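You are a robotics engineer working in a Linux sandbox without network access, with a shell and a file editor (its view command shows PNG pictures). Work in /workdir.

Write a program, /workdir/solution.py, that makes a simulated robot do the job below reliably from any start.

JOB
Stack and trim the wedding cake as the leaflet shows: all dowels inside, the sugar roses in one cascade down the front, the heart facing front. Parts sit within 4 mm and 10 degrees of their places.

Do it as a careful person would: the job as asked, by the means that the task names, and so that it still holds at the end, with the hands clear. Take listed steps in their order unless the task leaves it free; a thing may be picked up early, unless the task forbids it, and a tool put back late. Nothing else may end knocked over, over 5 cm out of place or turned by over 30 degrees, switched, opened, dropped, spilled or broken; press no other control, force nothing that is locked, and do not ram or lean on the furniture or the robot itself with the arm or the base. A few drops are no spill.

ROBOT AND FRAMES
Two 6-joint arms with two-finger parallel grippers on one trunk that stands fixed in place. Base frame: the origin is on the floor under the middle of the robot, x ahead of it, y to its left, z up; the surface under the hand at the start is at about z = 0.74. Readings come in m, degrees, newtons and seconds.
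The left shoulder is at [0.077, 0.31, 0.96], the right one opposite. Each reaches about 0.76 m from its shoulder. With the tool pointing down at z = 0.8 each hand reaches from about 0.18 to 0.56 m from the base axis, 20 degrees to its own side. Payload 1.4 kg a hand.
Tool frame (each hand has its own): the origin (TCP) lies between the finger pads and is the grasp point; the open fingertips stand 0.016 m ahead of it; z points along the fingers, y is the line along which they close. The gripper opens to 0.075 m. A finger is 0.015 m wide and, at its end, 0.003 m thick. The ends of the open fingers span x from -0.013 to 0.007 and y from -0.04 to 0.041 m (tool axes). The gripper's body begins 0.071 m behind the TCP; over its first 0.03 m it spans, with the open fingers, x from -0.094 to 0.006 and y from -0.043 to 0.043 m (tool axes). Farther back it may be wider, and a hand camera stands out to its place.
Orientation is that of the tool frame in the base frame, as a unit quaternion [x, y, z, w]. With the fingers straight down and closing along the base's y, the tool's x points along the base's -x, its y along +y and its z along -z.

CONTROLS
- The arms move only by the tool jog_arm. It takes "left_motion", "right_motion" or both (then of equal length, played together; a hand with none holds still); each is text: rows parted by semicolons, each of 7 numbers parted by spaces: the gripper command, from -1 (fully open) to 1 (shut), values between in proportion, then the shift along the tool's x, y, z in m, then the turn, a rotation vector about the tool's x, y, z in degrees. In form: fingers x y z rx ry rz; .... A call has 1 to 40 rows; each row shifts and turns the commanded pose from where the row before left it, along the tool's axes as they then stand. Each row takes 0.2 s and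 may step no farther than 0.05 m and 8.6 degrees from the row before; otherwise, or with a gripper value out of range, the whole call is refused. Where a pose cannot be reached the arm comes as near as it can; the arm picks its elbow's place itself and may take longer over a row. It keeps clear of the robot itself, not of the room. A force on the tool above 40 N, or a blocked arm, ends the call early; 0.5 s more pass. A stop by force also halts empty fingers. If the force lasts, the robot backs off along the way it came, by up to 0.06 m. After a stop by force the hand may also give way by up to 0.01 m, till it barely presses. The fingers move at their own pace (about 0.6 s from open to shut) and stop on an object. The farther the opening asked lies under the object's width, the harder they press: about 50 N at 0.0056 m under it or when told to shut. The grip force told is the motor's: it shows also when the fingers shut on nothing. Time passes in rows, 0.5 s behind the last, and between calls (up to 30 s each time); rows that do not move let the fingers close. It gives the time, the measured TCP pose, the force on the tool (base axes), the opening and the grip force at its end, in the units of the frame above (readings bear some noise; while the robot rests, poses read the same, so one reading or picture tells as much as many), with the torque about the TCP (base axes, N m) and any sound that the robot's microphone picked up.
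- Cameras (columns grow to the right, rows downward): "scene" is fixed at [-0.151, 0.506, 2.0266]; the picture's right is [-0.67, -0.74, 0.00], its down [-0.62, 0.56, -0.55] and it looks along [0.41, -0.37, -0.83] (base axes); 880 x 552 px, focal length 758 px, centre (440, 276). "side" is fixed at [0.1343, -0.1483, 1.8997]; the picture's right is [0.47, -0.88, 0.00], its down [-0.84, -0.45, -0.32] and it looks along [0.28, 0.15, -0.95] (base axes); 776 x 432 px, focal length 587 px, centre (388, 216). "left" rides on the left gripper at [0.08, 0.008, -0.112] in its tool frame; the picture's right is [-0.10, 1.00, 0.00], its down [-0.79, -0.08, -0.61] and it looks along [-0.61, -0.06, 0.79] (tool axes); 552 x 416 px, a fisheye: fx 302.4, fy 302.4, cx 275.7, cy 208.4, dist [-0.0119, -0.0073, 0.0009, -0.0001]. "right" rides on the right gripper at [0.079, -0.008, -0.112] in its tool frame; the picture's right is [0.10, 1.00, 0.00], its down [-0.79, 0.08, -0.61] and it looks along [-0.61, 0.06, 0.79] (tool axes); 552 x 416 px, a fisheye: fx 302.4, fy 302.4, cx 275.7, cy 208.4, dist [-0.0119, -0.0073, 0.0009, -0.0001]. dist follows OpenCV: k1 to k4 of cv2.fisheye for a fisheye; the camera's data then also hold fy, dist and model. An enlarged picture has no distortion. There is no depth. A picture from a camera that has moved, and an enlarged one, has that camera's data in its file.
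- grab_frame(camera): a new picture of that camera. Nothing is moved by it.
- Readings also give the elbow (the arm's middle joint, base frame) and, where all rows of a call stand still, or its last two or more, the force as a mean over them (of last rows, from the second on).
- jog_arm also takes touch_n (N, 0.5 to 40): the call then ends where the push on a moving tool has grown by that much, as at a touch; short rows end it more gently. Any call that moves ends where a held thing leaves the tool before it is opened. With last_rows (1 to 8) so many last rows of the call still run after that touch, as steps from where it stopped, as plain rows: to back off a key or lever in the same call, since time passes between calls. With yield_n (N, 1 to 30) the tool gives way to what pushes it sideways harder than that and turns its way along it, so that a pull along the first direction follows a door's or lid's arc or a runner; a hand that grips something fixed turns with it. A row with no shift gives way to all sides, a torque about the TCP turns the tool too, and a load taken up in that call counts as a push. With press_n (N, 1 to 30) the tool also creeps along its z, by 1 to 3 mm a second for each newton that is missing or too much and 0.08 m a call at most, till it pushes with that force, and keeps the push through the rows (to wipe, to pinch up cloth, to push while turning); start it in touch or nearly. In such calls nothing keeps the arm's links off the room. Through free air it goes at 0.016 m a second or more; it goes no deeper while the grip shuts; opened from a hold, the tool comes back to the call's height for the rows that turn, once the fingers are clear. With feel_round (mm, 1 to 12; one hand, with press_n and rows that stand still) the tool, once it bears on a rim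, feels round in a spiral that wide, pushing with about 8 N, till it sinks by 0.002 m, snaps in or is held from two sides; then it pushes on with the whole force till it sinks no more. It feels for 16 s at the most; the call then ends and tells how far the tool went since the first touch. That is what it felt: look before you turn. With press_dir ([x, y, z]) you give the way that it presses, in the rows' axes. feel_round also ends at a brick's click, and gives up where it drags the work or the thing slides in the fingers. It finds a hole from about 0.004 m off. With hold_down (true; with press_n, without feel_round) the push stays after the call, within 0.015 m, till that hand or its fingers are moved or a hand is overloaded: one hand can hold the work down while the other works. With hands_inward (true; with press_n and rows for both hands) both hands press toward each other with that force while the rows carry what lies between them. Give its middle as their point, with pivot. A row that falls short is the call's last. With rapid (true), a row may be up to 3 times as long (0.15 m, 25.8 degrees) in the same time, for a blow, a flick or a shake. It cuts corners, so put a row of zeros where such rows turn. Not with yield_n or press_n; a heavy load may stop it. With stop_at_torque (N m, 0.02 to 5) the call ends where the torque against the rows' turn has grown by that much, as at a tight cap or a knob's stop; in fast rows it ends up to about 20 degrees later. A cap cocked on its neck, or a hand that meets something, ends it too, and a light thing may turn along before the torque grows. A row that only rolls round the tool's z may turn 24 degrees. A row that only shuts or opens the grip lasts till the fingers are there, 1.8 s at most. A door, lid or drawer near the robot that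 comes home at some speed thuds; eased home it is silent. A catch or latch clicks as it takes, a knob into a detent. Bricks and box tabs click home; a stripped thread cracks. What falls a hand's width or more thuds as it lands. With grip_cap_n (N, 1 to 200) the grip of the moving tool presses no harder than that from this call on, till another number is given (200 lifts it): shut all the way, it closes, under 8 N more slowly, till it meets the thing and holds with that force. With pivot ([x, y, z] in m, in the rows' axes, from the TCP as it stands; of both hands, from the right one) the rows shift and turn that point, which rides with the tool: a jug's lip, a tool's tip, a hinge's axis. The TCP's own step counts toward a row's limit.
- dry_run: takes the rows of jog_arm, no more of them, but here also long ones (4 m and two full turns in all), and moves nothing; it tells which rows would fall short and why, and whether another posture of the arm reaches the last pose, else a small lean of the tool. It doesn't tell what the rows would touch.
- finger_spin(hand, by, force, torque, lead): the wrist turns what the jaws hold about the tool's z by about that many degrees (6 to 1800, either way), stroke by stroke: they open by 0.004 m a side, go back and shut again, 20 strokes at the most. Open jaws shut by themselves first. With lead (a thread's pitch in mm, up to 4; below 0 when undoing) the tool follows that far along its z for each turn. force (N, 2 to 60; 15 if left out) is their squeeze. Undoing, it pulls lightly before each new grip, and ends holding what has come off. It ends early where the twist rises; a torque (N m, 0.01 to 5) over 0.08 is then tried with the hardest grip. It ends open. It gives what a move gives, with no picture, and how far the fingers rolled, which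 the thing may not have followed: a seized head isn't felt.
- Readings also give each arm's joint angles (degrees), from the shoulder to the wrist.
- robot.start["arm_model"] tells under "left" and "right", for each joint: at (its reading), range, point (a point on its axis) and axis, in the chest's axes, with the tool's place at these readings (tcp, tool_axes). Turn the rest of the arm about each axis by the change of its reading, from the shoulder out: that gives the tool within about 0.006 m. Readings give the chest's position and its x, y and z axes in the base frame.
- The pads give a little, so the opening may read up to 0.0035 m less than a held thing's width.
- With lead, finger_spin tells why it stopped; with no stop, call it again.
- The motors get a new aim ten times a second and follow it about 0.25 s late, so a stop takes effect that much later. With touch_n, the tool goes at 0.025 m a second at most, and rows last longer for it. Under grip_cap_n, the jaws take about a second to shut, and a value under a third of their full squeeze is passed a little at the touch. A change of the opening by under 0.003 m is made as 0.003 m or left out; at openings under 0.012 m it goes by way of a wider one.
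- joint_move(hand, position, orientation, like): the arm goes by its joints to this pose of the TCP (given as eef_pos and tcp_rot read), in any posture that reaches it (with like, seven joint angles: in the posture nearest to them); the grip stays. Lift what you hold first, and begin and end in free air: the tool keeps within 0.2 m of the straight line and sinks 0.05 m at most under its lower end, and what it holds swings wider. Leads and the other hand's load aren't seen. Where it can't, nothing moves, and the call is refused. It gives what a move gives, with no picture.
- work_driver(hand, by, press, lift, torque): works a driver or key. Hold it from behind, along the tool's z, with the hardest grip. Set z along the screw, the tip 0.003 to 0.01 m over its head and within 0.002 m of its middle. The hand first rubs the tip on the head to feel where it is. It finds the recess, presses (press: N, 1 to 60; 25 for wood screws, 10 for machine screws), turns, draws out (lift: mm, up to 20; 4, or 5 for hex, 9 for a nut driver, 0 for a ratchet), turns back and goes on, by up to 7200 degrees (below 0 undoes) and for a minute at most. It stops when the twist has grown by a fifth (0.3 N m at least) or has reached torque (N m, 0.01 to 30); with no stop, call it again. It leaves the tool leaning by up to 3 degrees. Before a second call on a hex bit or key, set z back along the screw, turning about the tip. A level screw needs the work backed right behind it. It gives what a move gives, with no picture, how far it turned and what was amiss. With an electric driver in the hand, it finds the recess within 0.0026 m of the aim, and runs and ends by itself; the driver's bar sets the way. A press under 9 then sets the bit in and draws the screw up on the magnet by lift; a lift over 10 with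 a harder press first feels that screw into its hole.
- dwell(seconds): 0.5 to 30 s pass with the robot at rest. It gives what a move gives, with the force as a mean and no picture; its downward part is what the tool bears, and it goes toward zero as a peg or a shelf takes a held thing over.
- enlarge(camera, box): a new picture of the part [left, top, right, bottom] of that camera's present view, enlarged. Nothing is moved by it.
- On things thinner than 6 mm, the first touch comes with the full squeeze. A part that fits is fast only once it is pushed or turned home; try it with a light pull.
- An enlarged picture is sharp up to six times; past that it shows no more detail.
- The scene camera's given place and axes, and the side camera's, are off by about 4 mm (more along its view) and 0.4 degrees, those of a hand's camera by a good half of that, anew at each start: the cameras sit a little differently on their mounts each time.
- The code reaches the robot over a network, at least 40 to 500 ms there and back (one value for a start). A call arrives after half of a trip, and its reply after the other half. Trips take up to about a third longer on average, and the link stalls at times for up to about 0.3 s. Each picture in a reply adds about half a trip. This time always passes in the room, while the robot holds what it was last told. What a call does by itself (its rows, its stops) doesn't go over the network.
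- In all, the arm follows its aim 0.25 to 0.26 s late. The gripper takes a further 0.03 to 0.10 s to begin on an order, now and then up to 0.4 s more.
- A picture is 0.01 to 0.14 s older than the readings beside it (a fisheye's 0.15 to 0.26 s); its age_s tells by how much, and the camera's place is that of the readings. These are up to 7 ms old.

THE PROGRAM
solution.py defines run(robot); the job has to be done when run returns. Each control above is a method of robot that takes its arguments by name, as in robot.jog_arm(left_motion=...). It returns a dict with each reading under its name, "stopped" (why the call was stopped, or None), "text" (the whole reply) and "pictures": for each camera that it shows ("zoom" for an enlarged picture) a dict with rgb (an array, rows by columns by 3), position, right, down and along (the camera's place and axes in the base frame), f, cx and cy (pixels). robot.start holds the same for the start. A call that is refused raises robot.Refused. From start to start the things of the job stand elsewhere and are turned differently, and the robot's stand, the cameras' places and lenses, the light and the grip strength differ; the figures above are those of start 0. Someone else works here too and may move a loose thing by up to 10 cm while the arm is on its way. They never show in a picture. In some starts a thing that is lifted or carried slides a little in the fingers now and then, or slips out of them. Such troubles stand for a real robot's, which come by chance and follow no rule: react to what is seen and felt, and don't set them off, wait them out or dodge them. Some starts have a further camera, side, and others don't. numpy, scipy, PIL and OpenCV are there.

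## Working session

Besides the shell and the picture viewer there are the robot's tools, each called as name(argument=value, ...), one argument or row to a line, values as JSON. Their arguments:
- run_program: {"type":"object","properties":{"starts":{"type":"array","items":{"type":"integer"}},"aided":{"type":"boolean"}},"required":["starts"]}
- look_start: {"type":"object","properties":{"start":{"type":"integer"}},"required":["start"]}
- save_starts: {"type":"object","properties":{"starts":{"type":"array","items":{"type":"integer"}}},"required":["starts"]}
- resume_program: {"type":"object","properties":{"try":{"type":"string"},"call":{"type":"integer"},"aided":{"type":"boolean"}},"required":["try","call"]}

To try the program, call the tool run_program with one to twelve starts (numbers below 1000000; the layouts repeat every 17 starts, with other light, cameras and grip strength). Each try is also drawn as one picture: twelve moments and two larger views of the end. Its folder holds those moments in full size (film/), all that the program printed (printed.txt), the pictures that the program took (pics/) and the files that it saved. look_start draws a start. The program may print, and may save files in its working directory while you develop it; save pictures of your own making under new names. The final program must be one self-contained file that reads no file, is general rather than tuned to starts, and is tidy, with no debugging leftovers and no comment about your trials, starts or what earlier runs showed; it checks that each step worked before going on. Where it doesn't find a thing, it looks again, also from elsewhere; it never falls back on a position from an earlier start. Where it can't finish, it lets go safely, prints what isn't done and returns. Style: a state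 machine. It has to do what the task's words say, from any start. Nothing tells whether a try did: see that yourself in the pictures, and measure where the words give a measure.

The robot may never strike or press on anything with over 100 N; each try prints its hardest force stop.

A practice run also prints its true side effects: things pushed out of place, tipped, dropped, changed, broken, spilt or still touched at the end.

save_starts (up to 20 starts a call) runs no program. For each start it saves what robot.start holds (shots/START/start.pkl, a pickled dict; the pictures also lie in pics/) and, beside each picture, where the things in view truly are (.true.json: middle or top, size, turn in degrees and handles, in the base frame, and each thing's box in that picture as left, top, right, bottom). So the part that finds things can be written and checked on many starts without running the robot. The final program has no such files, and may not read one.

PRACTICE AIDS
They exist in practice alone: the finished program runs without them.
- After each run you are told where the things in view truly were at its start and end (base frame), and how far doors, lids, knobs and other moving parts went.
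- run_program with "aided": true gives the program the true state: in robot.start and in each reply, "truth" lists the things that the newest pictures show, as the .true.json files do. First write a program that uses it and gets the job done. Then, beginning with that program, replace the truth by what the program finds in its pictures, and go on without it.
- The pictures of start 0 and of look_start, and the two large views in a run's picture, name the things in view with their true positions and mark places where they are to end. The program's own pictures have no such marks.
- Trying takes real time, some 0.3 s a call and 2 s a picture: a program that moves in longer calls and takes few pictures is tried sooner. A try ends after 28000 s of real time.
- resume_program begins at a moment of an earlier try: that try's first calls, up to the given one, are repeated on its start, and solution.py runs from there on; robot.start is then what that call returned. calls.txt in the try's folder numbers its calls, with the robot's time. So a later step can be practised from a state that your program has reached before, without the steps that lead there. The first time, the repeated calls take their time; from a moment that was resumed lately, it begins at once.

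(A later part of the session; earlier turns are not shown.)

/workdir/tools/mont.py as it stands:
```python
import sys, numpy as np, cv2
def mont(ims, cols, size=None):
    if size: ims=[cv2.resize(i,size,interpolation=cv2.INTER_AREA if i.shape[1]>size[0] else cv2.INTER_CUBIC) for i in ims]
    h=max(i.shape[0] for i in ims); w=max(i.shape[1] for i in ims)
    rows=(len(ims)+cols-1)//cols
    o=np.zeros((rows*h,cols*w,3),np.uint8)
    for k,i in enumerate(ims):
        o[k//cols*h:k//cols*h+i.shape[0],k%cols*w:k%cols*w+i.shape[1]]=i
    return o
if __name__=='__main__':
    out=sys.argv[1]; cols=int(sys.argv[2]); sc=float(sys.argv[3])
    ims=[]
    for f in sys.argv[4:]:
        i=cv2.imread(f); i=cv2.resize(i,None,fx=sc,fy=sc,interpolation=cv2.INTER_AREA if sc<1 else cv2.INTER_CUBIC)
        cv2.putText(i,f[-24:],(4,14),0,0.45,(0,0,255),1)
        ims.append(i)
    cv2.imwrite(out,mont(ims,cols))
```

View /workdir/my/m1.png

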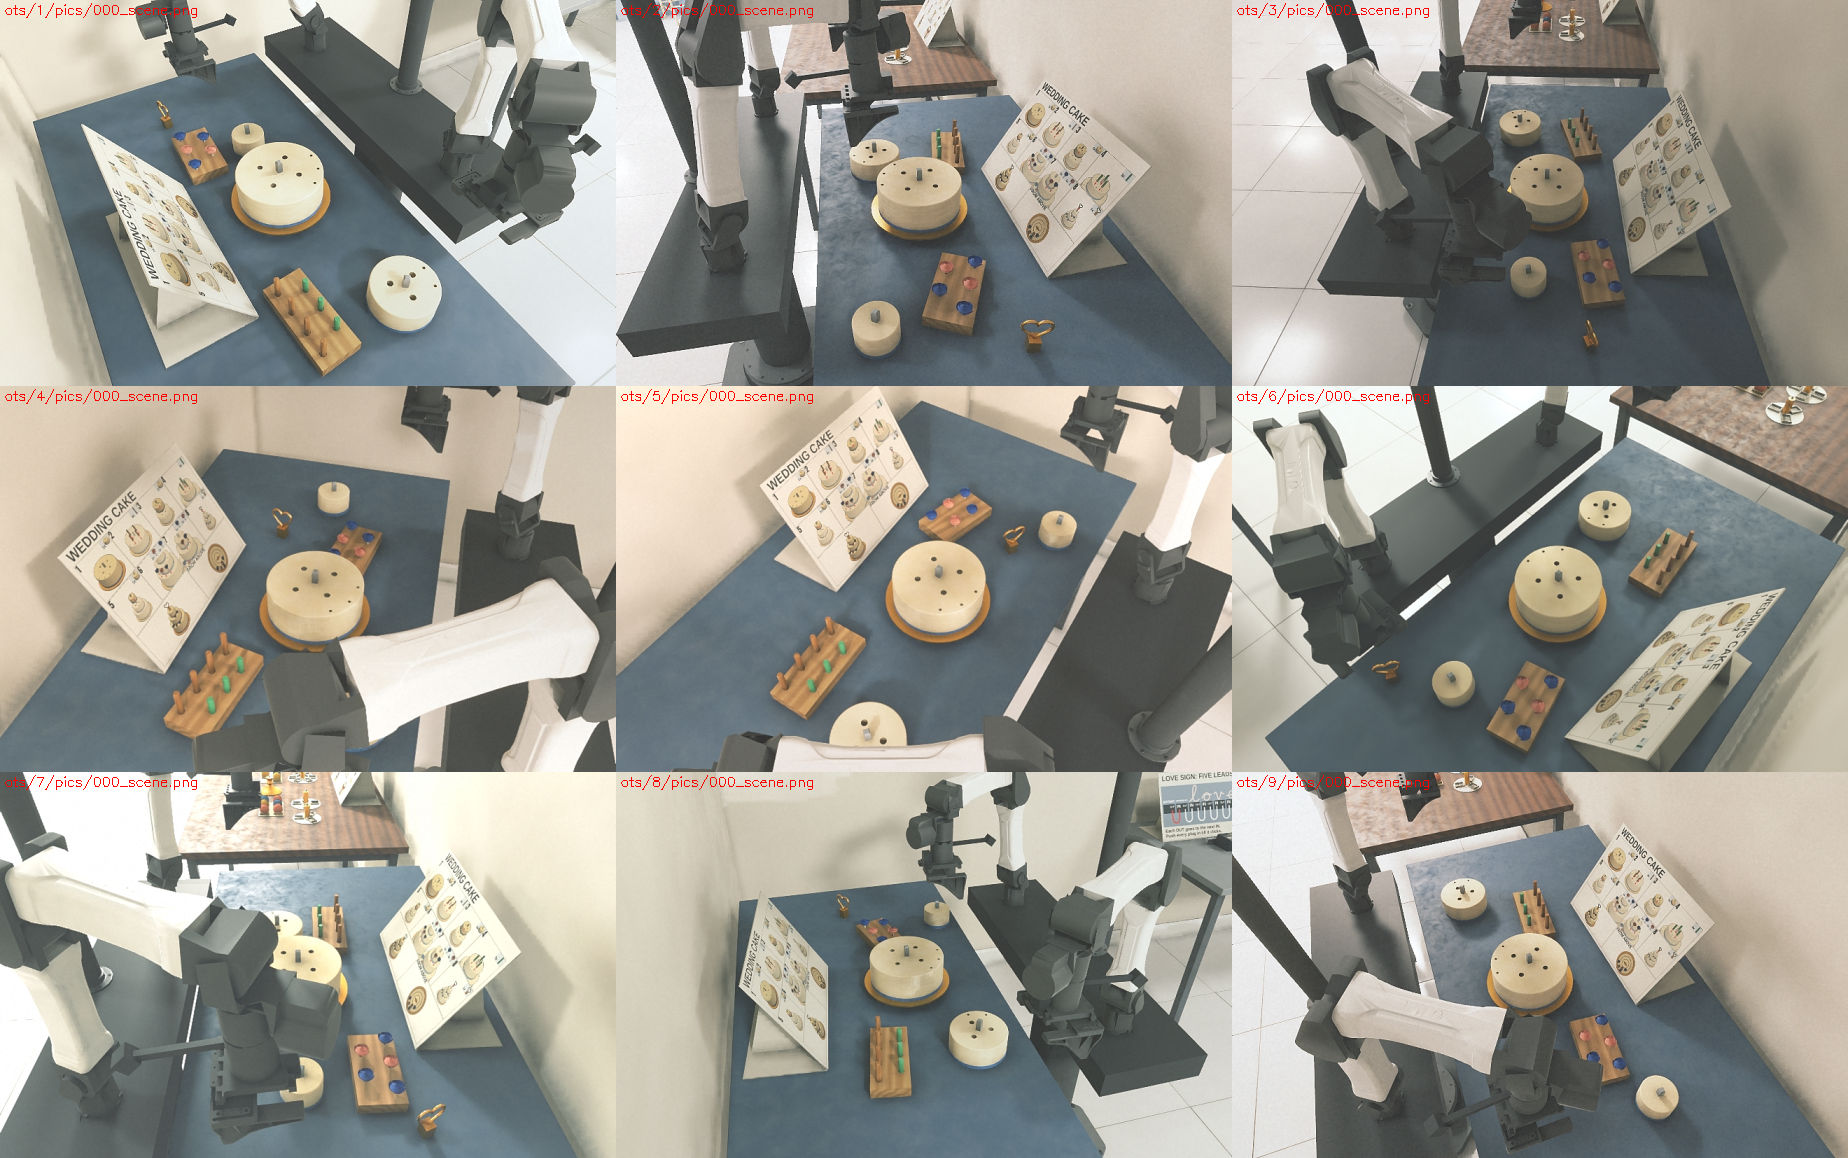

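View /workdir/my/m2.png

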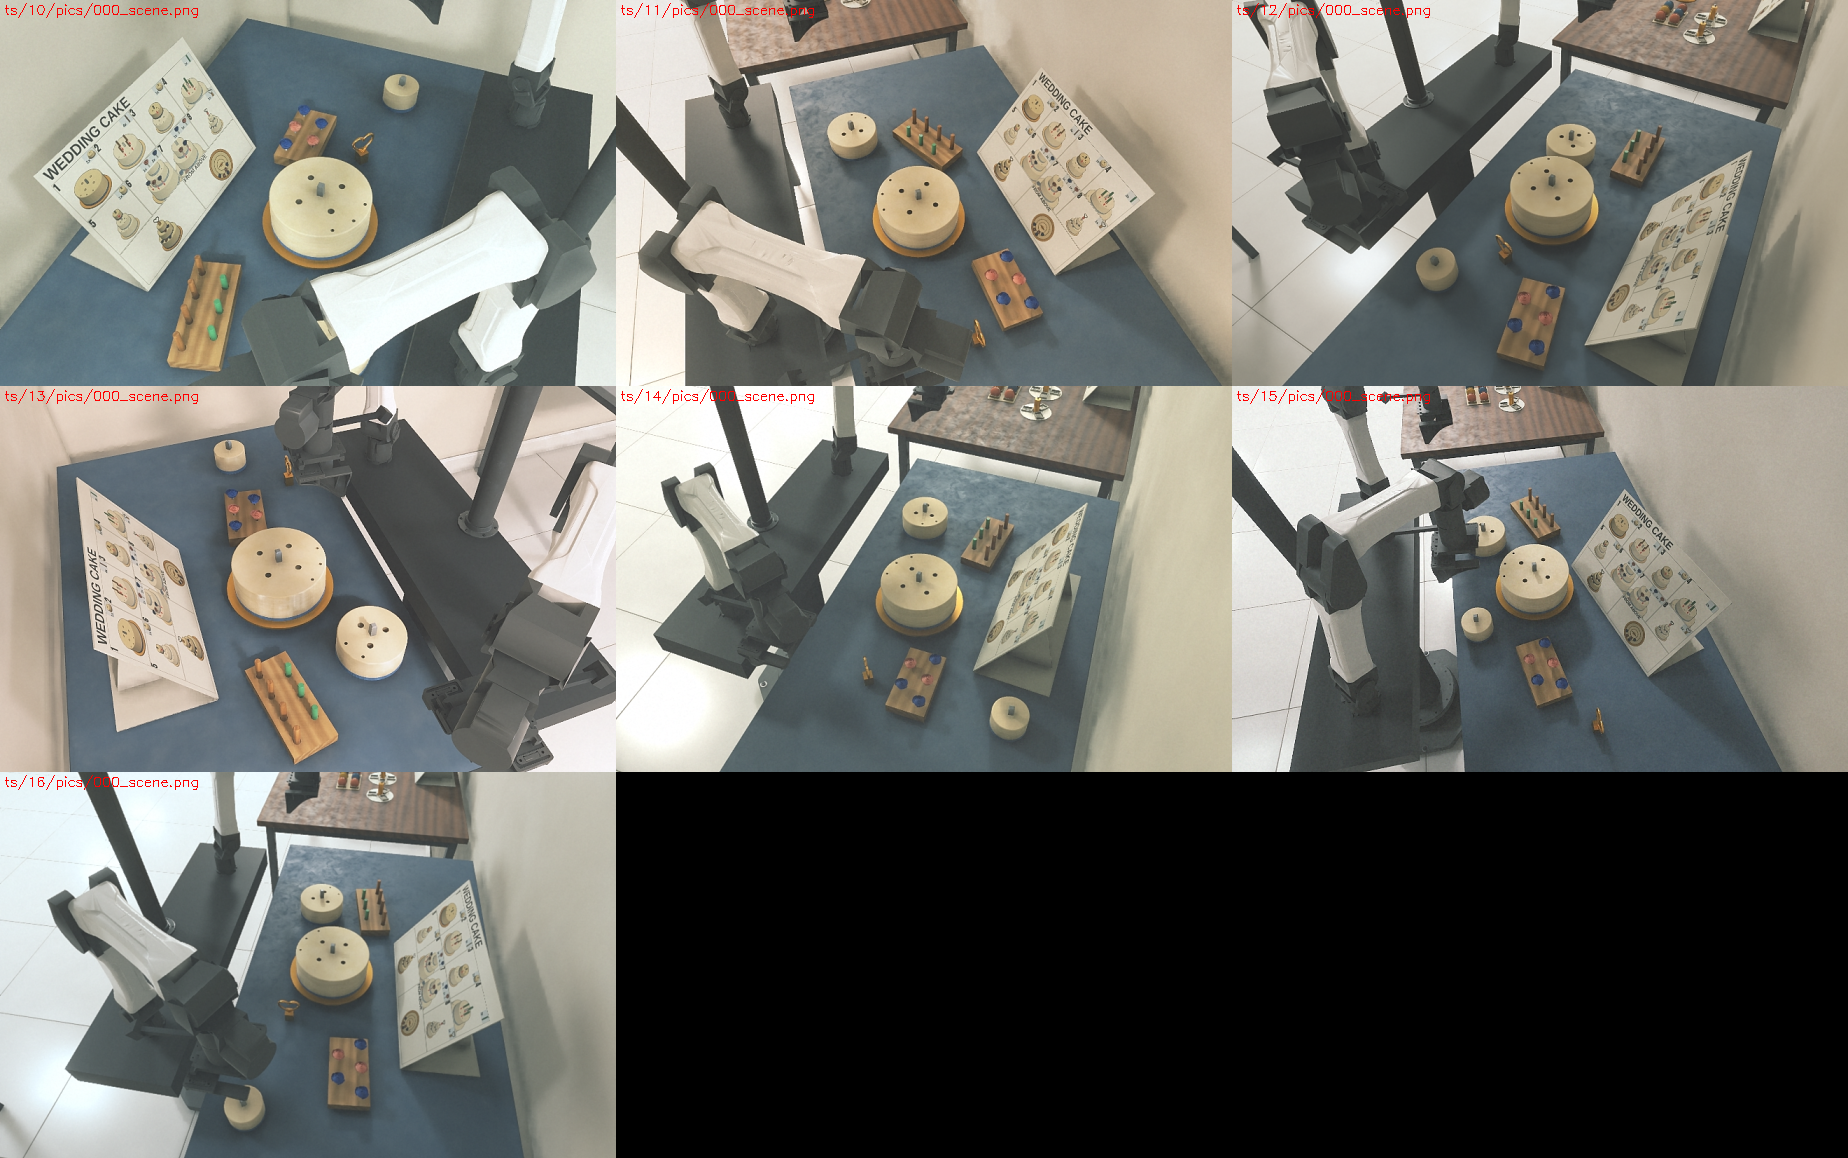

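```bash
cd /workdir; cat > solution.py <<'E'
def run(robot):
    for box in ([450,25,715,225],[470,45,600,130],[580,60,715,160],[455,80,585,180],[540,110,680,215],[380,180,510,310],[250,165,335,250],[510,315,580,380],[630,330,690,375],[525,210,635,305],[300,105,400,190]):
        r=robot.enlarge(camera="side", box=box)
        print(r["text"], {k:(v if k!='rgb' else v.shape) for k,v in r["pictures"]["zoom"].items()})
    for box in ([290,5,490,245],[395,195,525,325],[545,195,600,250],[585,128,625,175],[455,135,555,215]):
        r=robot.enlarge(camera="scene", box=box)
        print(r["text"], {k:(v if k!='rgb' else v.shape) for k,v in r["pictures"]["zoom"].items()})
E
```

```text
(no output)
```

run_program(
  starts=[0],
  aided=true,
)

```text
start 0: the program ran to its end; ended at 8 s after 16 calls; force stops 0; side effects: none; picture: runs/002_start0/film.png
truly, at the start (base frame, m): long dowel middle [0.578, 0.251, 0.786], turned -82.0 degrees; long dowel middle [0.585, 0.202, 0.786], turned -82.0 degrees; long dowel middle [0.592, 0.152, 0.786], turned -82.0 degrees; long dowel middle [0.599, 0.103, 0.786], turned -82.0 degrees; medium cake tier middle [0.388, 0.21, 0.786], turned 90.0 degrees; short dowel middle [0.532, 0.219, 0.777], turned -82.0 degrees; short dowel middle [0.539, 0.17, 0.777], turned -82.0 degrees; short dowel middle [0.546, 0.12, 0.777], turned -82.0 degrees; small cake tier middle [0.375, -0.352, 0.78], turned -147.0 degrees; blue sugar rose middle [0.599, -0.29, 0.775], turned -96.0 degrees; pink sugar rose middle [0.592, -0.349, 0.775], turned -96.0 degrees; blue sugar rose middle [0.586, -0.409, 0.775], turned -96.0 degrees; pink sugar rose middle [0.542, -0.314, 0.775], turned -96.0 degrees; blue sugar rose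 middle [0.535, -0.373, 0.775], turned -96.0 degrees; heart topper middle [0.457, -0.537, 0.78], turned 138.0 degrees; sugar flower block middle [0.565, -0.346, 0.754], turned -96.0 degrees
truly, at the end (base frame, m): long dowel middle [0.578, 0.251, 0.786], turned -82.0 degrees; long dowel middle [0.585, 0.202, 0.786], turned -82.0 degrees; long dowel middle [0.592, 0.152, 0.786], turned -82.0 degrees; long dowel middle [0.599, 0.103, 0.786], turned -82.0 degrees; medium cake tier middle [0.388, 0.21, 0.786], turned 90.0 degrees; short dowel middle [0.532, 0.219, 0.777], turned -82.0 degrees; short dowel middle [0.539, 0.17, 0.777], turned -82.0 degrees; short dowel middle [0.546, 0.12, 0.777], turned -82.0 degrees; small cake tier middle [0.375, -0.352, 0.78], turned -147.0 degrees; blue sugar rose middle [0.599, -0.29, 0.775], turned -96.0 degrees; pink sugar rose middle [0.592, -0.349, 0.775], turned -96.0 degrees; blue sugar rose middle [0.586, -0.409, 0.775], turned -96.0 degrees; pink sugar rose middle [0.542, -0.314, 0.775], turned -96.0 degrees; blue sugar rose middle [0.535, -0.373, 0.775], turned -96.0 degrees; heart topper middle [0.457, -0.537, 0.78], turned 138.0 degrees; sugar flower block middle [0.565, -0.346, 0.754], turned -96.0 degrees
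58.0, 'age_s': 0.109, 'rgb': (432, 776, 3)}
9.60 times; it has an f, cx and cy of its own {'position': array([ 0.1343, -0.1483,  1.8997]), 'right': array([ 0.4703, -0.8825,  0.    ]), 'down': array([-0.8373, -0.4462, -0.3159]), 'along': array([ 0.2788,  0.1486, -0.9488]), 'f': 5633.3, 'cx': -2223.2, 'cy': -1094.4, 'age_s': 0.105, 'rgb': (432, 776, 3)}
4.55 times; it has an f, cx and cy of its own {'position': array([ 0.1343, -0.1483,  1.8997]), 'right': array([ 0.4703, -0.8825,  0.    ]), 'down': array([-0.8373, -0.4462, -0.3159]), 'along': array([ 0.2788,  0.1486, -0.9488]), 'f': 2668.4, 'cx': -485.1, 'cy': 27.3, 'age_s': 0.117, 'rgb': (432, 776, 3)}
5.08 times; it has an f, cx and cy of its own {'position': array([ 0.1343, -0.1483,  1.8997]), 'right': array([ 0.4703, -0.8825,  0.    ]), 'down': array([-0.8373, -0.4462, -0.3159]), 'along': array([ 0.2788,  0.1486, -0.9488]), 'f': 2982.3, 'cx': 581.1, 'cy': 564.1, 'age_s': 0.063, 'rgb': (432, 776, 3)}
2.30 times; it has an f, cx and cy of its own {'position': array([-0.151 ,  0.506 ,  2.0266]), 'right': array([-0.669 , -0.7433,  0.    ]), 'down': array([-0.6184,  0.5567, -0.5547]), 'along': array([ 0.4122, -0.3711, -0.8321]), 'f': 1744.1, 'cx': 555.0, 'cy': 623.3, 'age_s': 0.071, 'rgb': (552, 880, 3)}
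4.25 times; it has an f, cx and cy of its own {'position': array([-0.151 ,  0.506 ,  2.0266]), 'right': array([-0.669 , -0.7433,  0.    ]), 'down': array([-0.6184,  0.5567, -0.5547]), 'along': array([ 0.4122, -0.3711, -0.8321]), 'f': 3219.9, 'cx': 355.1, 'cy': 343.9, 'age_s': 0.073, 'rgb': (552, 880, 3)}
10.04 times; it has an f, cx and cy of its own {'position': array([-0.151 ,  0.506 ,  2.0266]), 'right': array([-0.669 , -0.7433,  0.    ]), 'down': array([-0.6184,  0.5567, -0.5547]), 'along': array([ 0.4122, -0.3711, -0.8321]), 'f': 7610.6, 'cx': -889.8, 'cy': 812.9, 'age_s': 0.115, 'rgb': (552, 880, 3)}
11.74 times; it has an f, cx and cy of its own {'position': array([-0.151 ,  0.506 ,  2.0266]), 'right': array([-0.669 , -0.7433,  0.    ]), 'down': array([-0.6184,  0.5567, -0.5547]), 'along': array([ 0.4122, -0.3711, -0.8321]), 'f': 8906.0, 'cx': -1497.9, 'cy': 1738.2, 'age_s': 0.117, 'rgb': (552, 880, 3)}
6.90 times; it has an f, cx and cy of its own {'position': array([-0.151 ,  0.506 ,  2.0266]), 'right': array([-0.669 , -0.7433,  0.    ]), 'down': array([-0.6184,  0.5567, -0.5547]), 'along': array([ 0.4122, -0.3711, -0.8321]), 'f': 5232.3, 'cx': -8.5, 'cy': 972.9, 'age_s': 0.13, 'rgb': (552, 880, 3)}
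```

```bash
cd /workdir; ls runs/002_start0 runs/002_start0/*/; cat runs/002_start0/calls.txt; P=runs/002_start0/pics; python3 tools/mont.py my/m1.png 2 1 $P/00[1-5]_zoom.png $P/012_zoom.png;  python3 tools/mont.py my/m2.png 2 1 $P/00[6-9]_zoom.png $P/01[01]_zoom.png; python3 tools/mont.py my/m3.png 2 1 $P/01[3-6]_zoom.png
```

```text
runs/002_start0:
calls.txt
film
film.png
pics
printed.txt
solution.py

runs/002_start0/film/:
00_0s.png
01_0s.png
02_0s.png
03_5s.png
04_5s.png
05_5s.png
06_5s.png
07_5s.png
08_5s.png
09_8s.png
10_8s.png
11_8s.png

runs/002_start0/pics/:
000_left.json
000_left.png
000_right.json
000_right.png
000_scene.json
000_scene.png
000_side.json
000_side.png
001_zoom.json
001_zoom.png
002_zoom.json
002_zoom.png
003_zoom.json
003_zoom.png
004_zoom.json
004_zoom.png
005_zoom.json
005_zoom.png
006_zoom.json
006_zoom.png
007_zoom.json
007_zoom.png
008_zoom.json
008_zoom.png
009_zoom.json
009_zoom.png
010_zoom.json
010_zoom.png
011_zoom.json
011_zoom.png
013_zoom.json
013_zoom.png
014_zoom.json
014_zoom.png
015_zoom.json
015_zoom.png
016_zoom.json
016_zoom.png
017_zoom.json
017_zoom.png
1 0.2 s enlarge
2 0.7 s enlarge
3 1.1 s enlarge
4 1.6 s enlarge
5 2.1 s enlarge
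6 2.6 s enlarge
7 3.1 s enlarge
8 3.5 s enlarge
9 4.1 s enlarge
10 4.5 s enlarge
11 5.0 s enlarge
12 5.5 s enlarge
13 6.0 s enlarge
14 6.5 s enlarge
15 7.0 s enlarge
16 7.5 s enlarge[ WARN:0@0.067] global loadsave.cpp:275 findDecoder imread_('runs/002_start0/pics/012_zoom.png'): can't open/read file: check file path/integrity
Traceback (most recent call last):
  File "/workdir/tools/mont.py", line 14, in <module>
    i=cv2.imread(f); i=cv2.resize(i,None,fx=sc,fy=sc,interpolation=cv2.INTER_AREA if sc<1 else cv2.INTER_CUBIC)
                       ~~~~~~~~~~^^^^^^^^^^^^^^^^^^^^^^^^^^^^^^^^^^^^^^^^^^^^^^^^^^^^^^^^^^^^^^^^^^^^^^^^^^^^^^
cv2.error: OpenCV(4.12.0) /io/opencv/modules/imgproc/src/resize.cpp:4208: error: (-215:Assertion failed) !ssize.empty() in function 'resize'
```

View /workdir/my/m1.png

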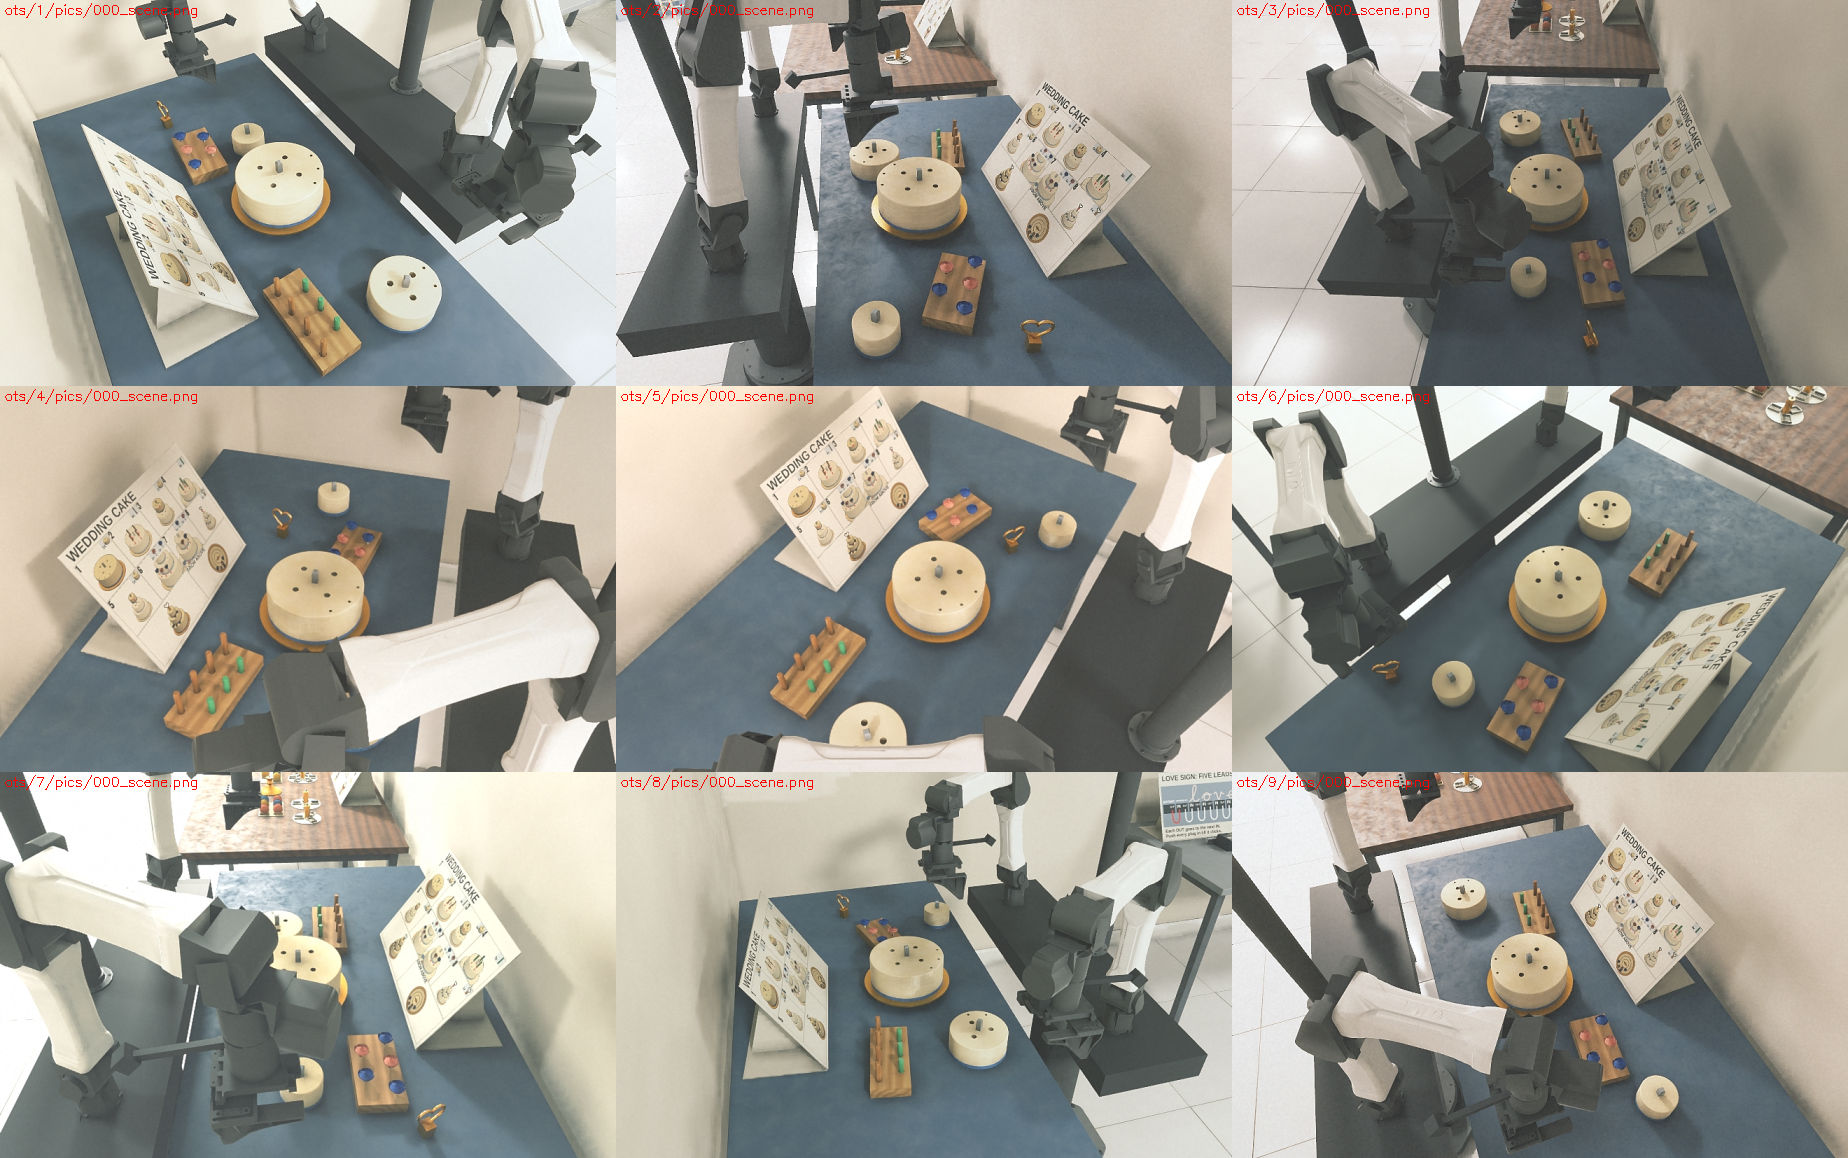

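```bash
cd /workdir; P=runs/002_start0/pics; python3 tools/mont.py my/m1.png 2 1 $P/00[1-5]_zoom.png $P/013_zoom.png;  python3 tools/mont.py my/m2.png 2 1 $P/00[6-9]_zoom.png $P/01[01]_zoom.png; python3 tools/mont.py my/m3.png 2 0.8 $P/01[4-7]_zoom.png
```

```text
(no output)
```

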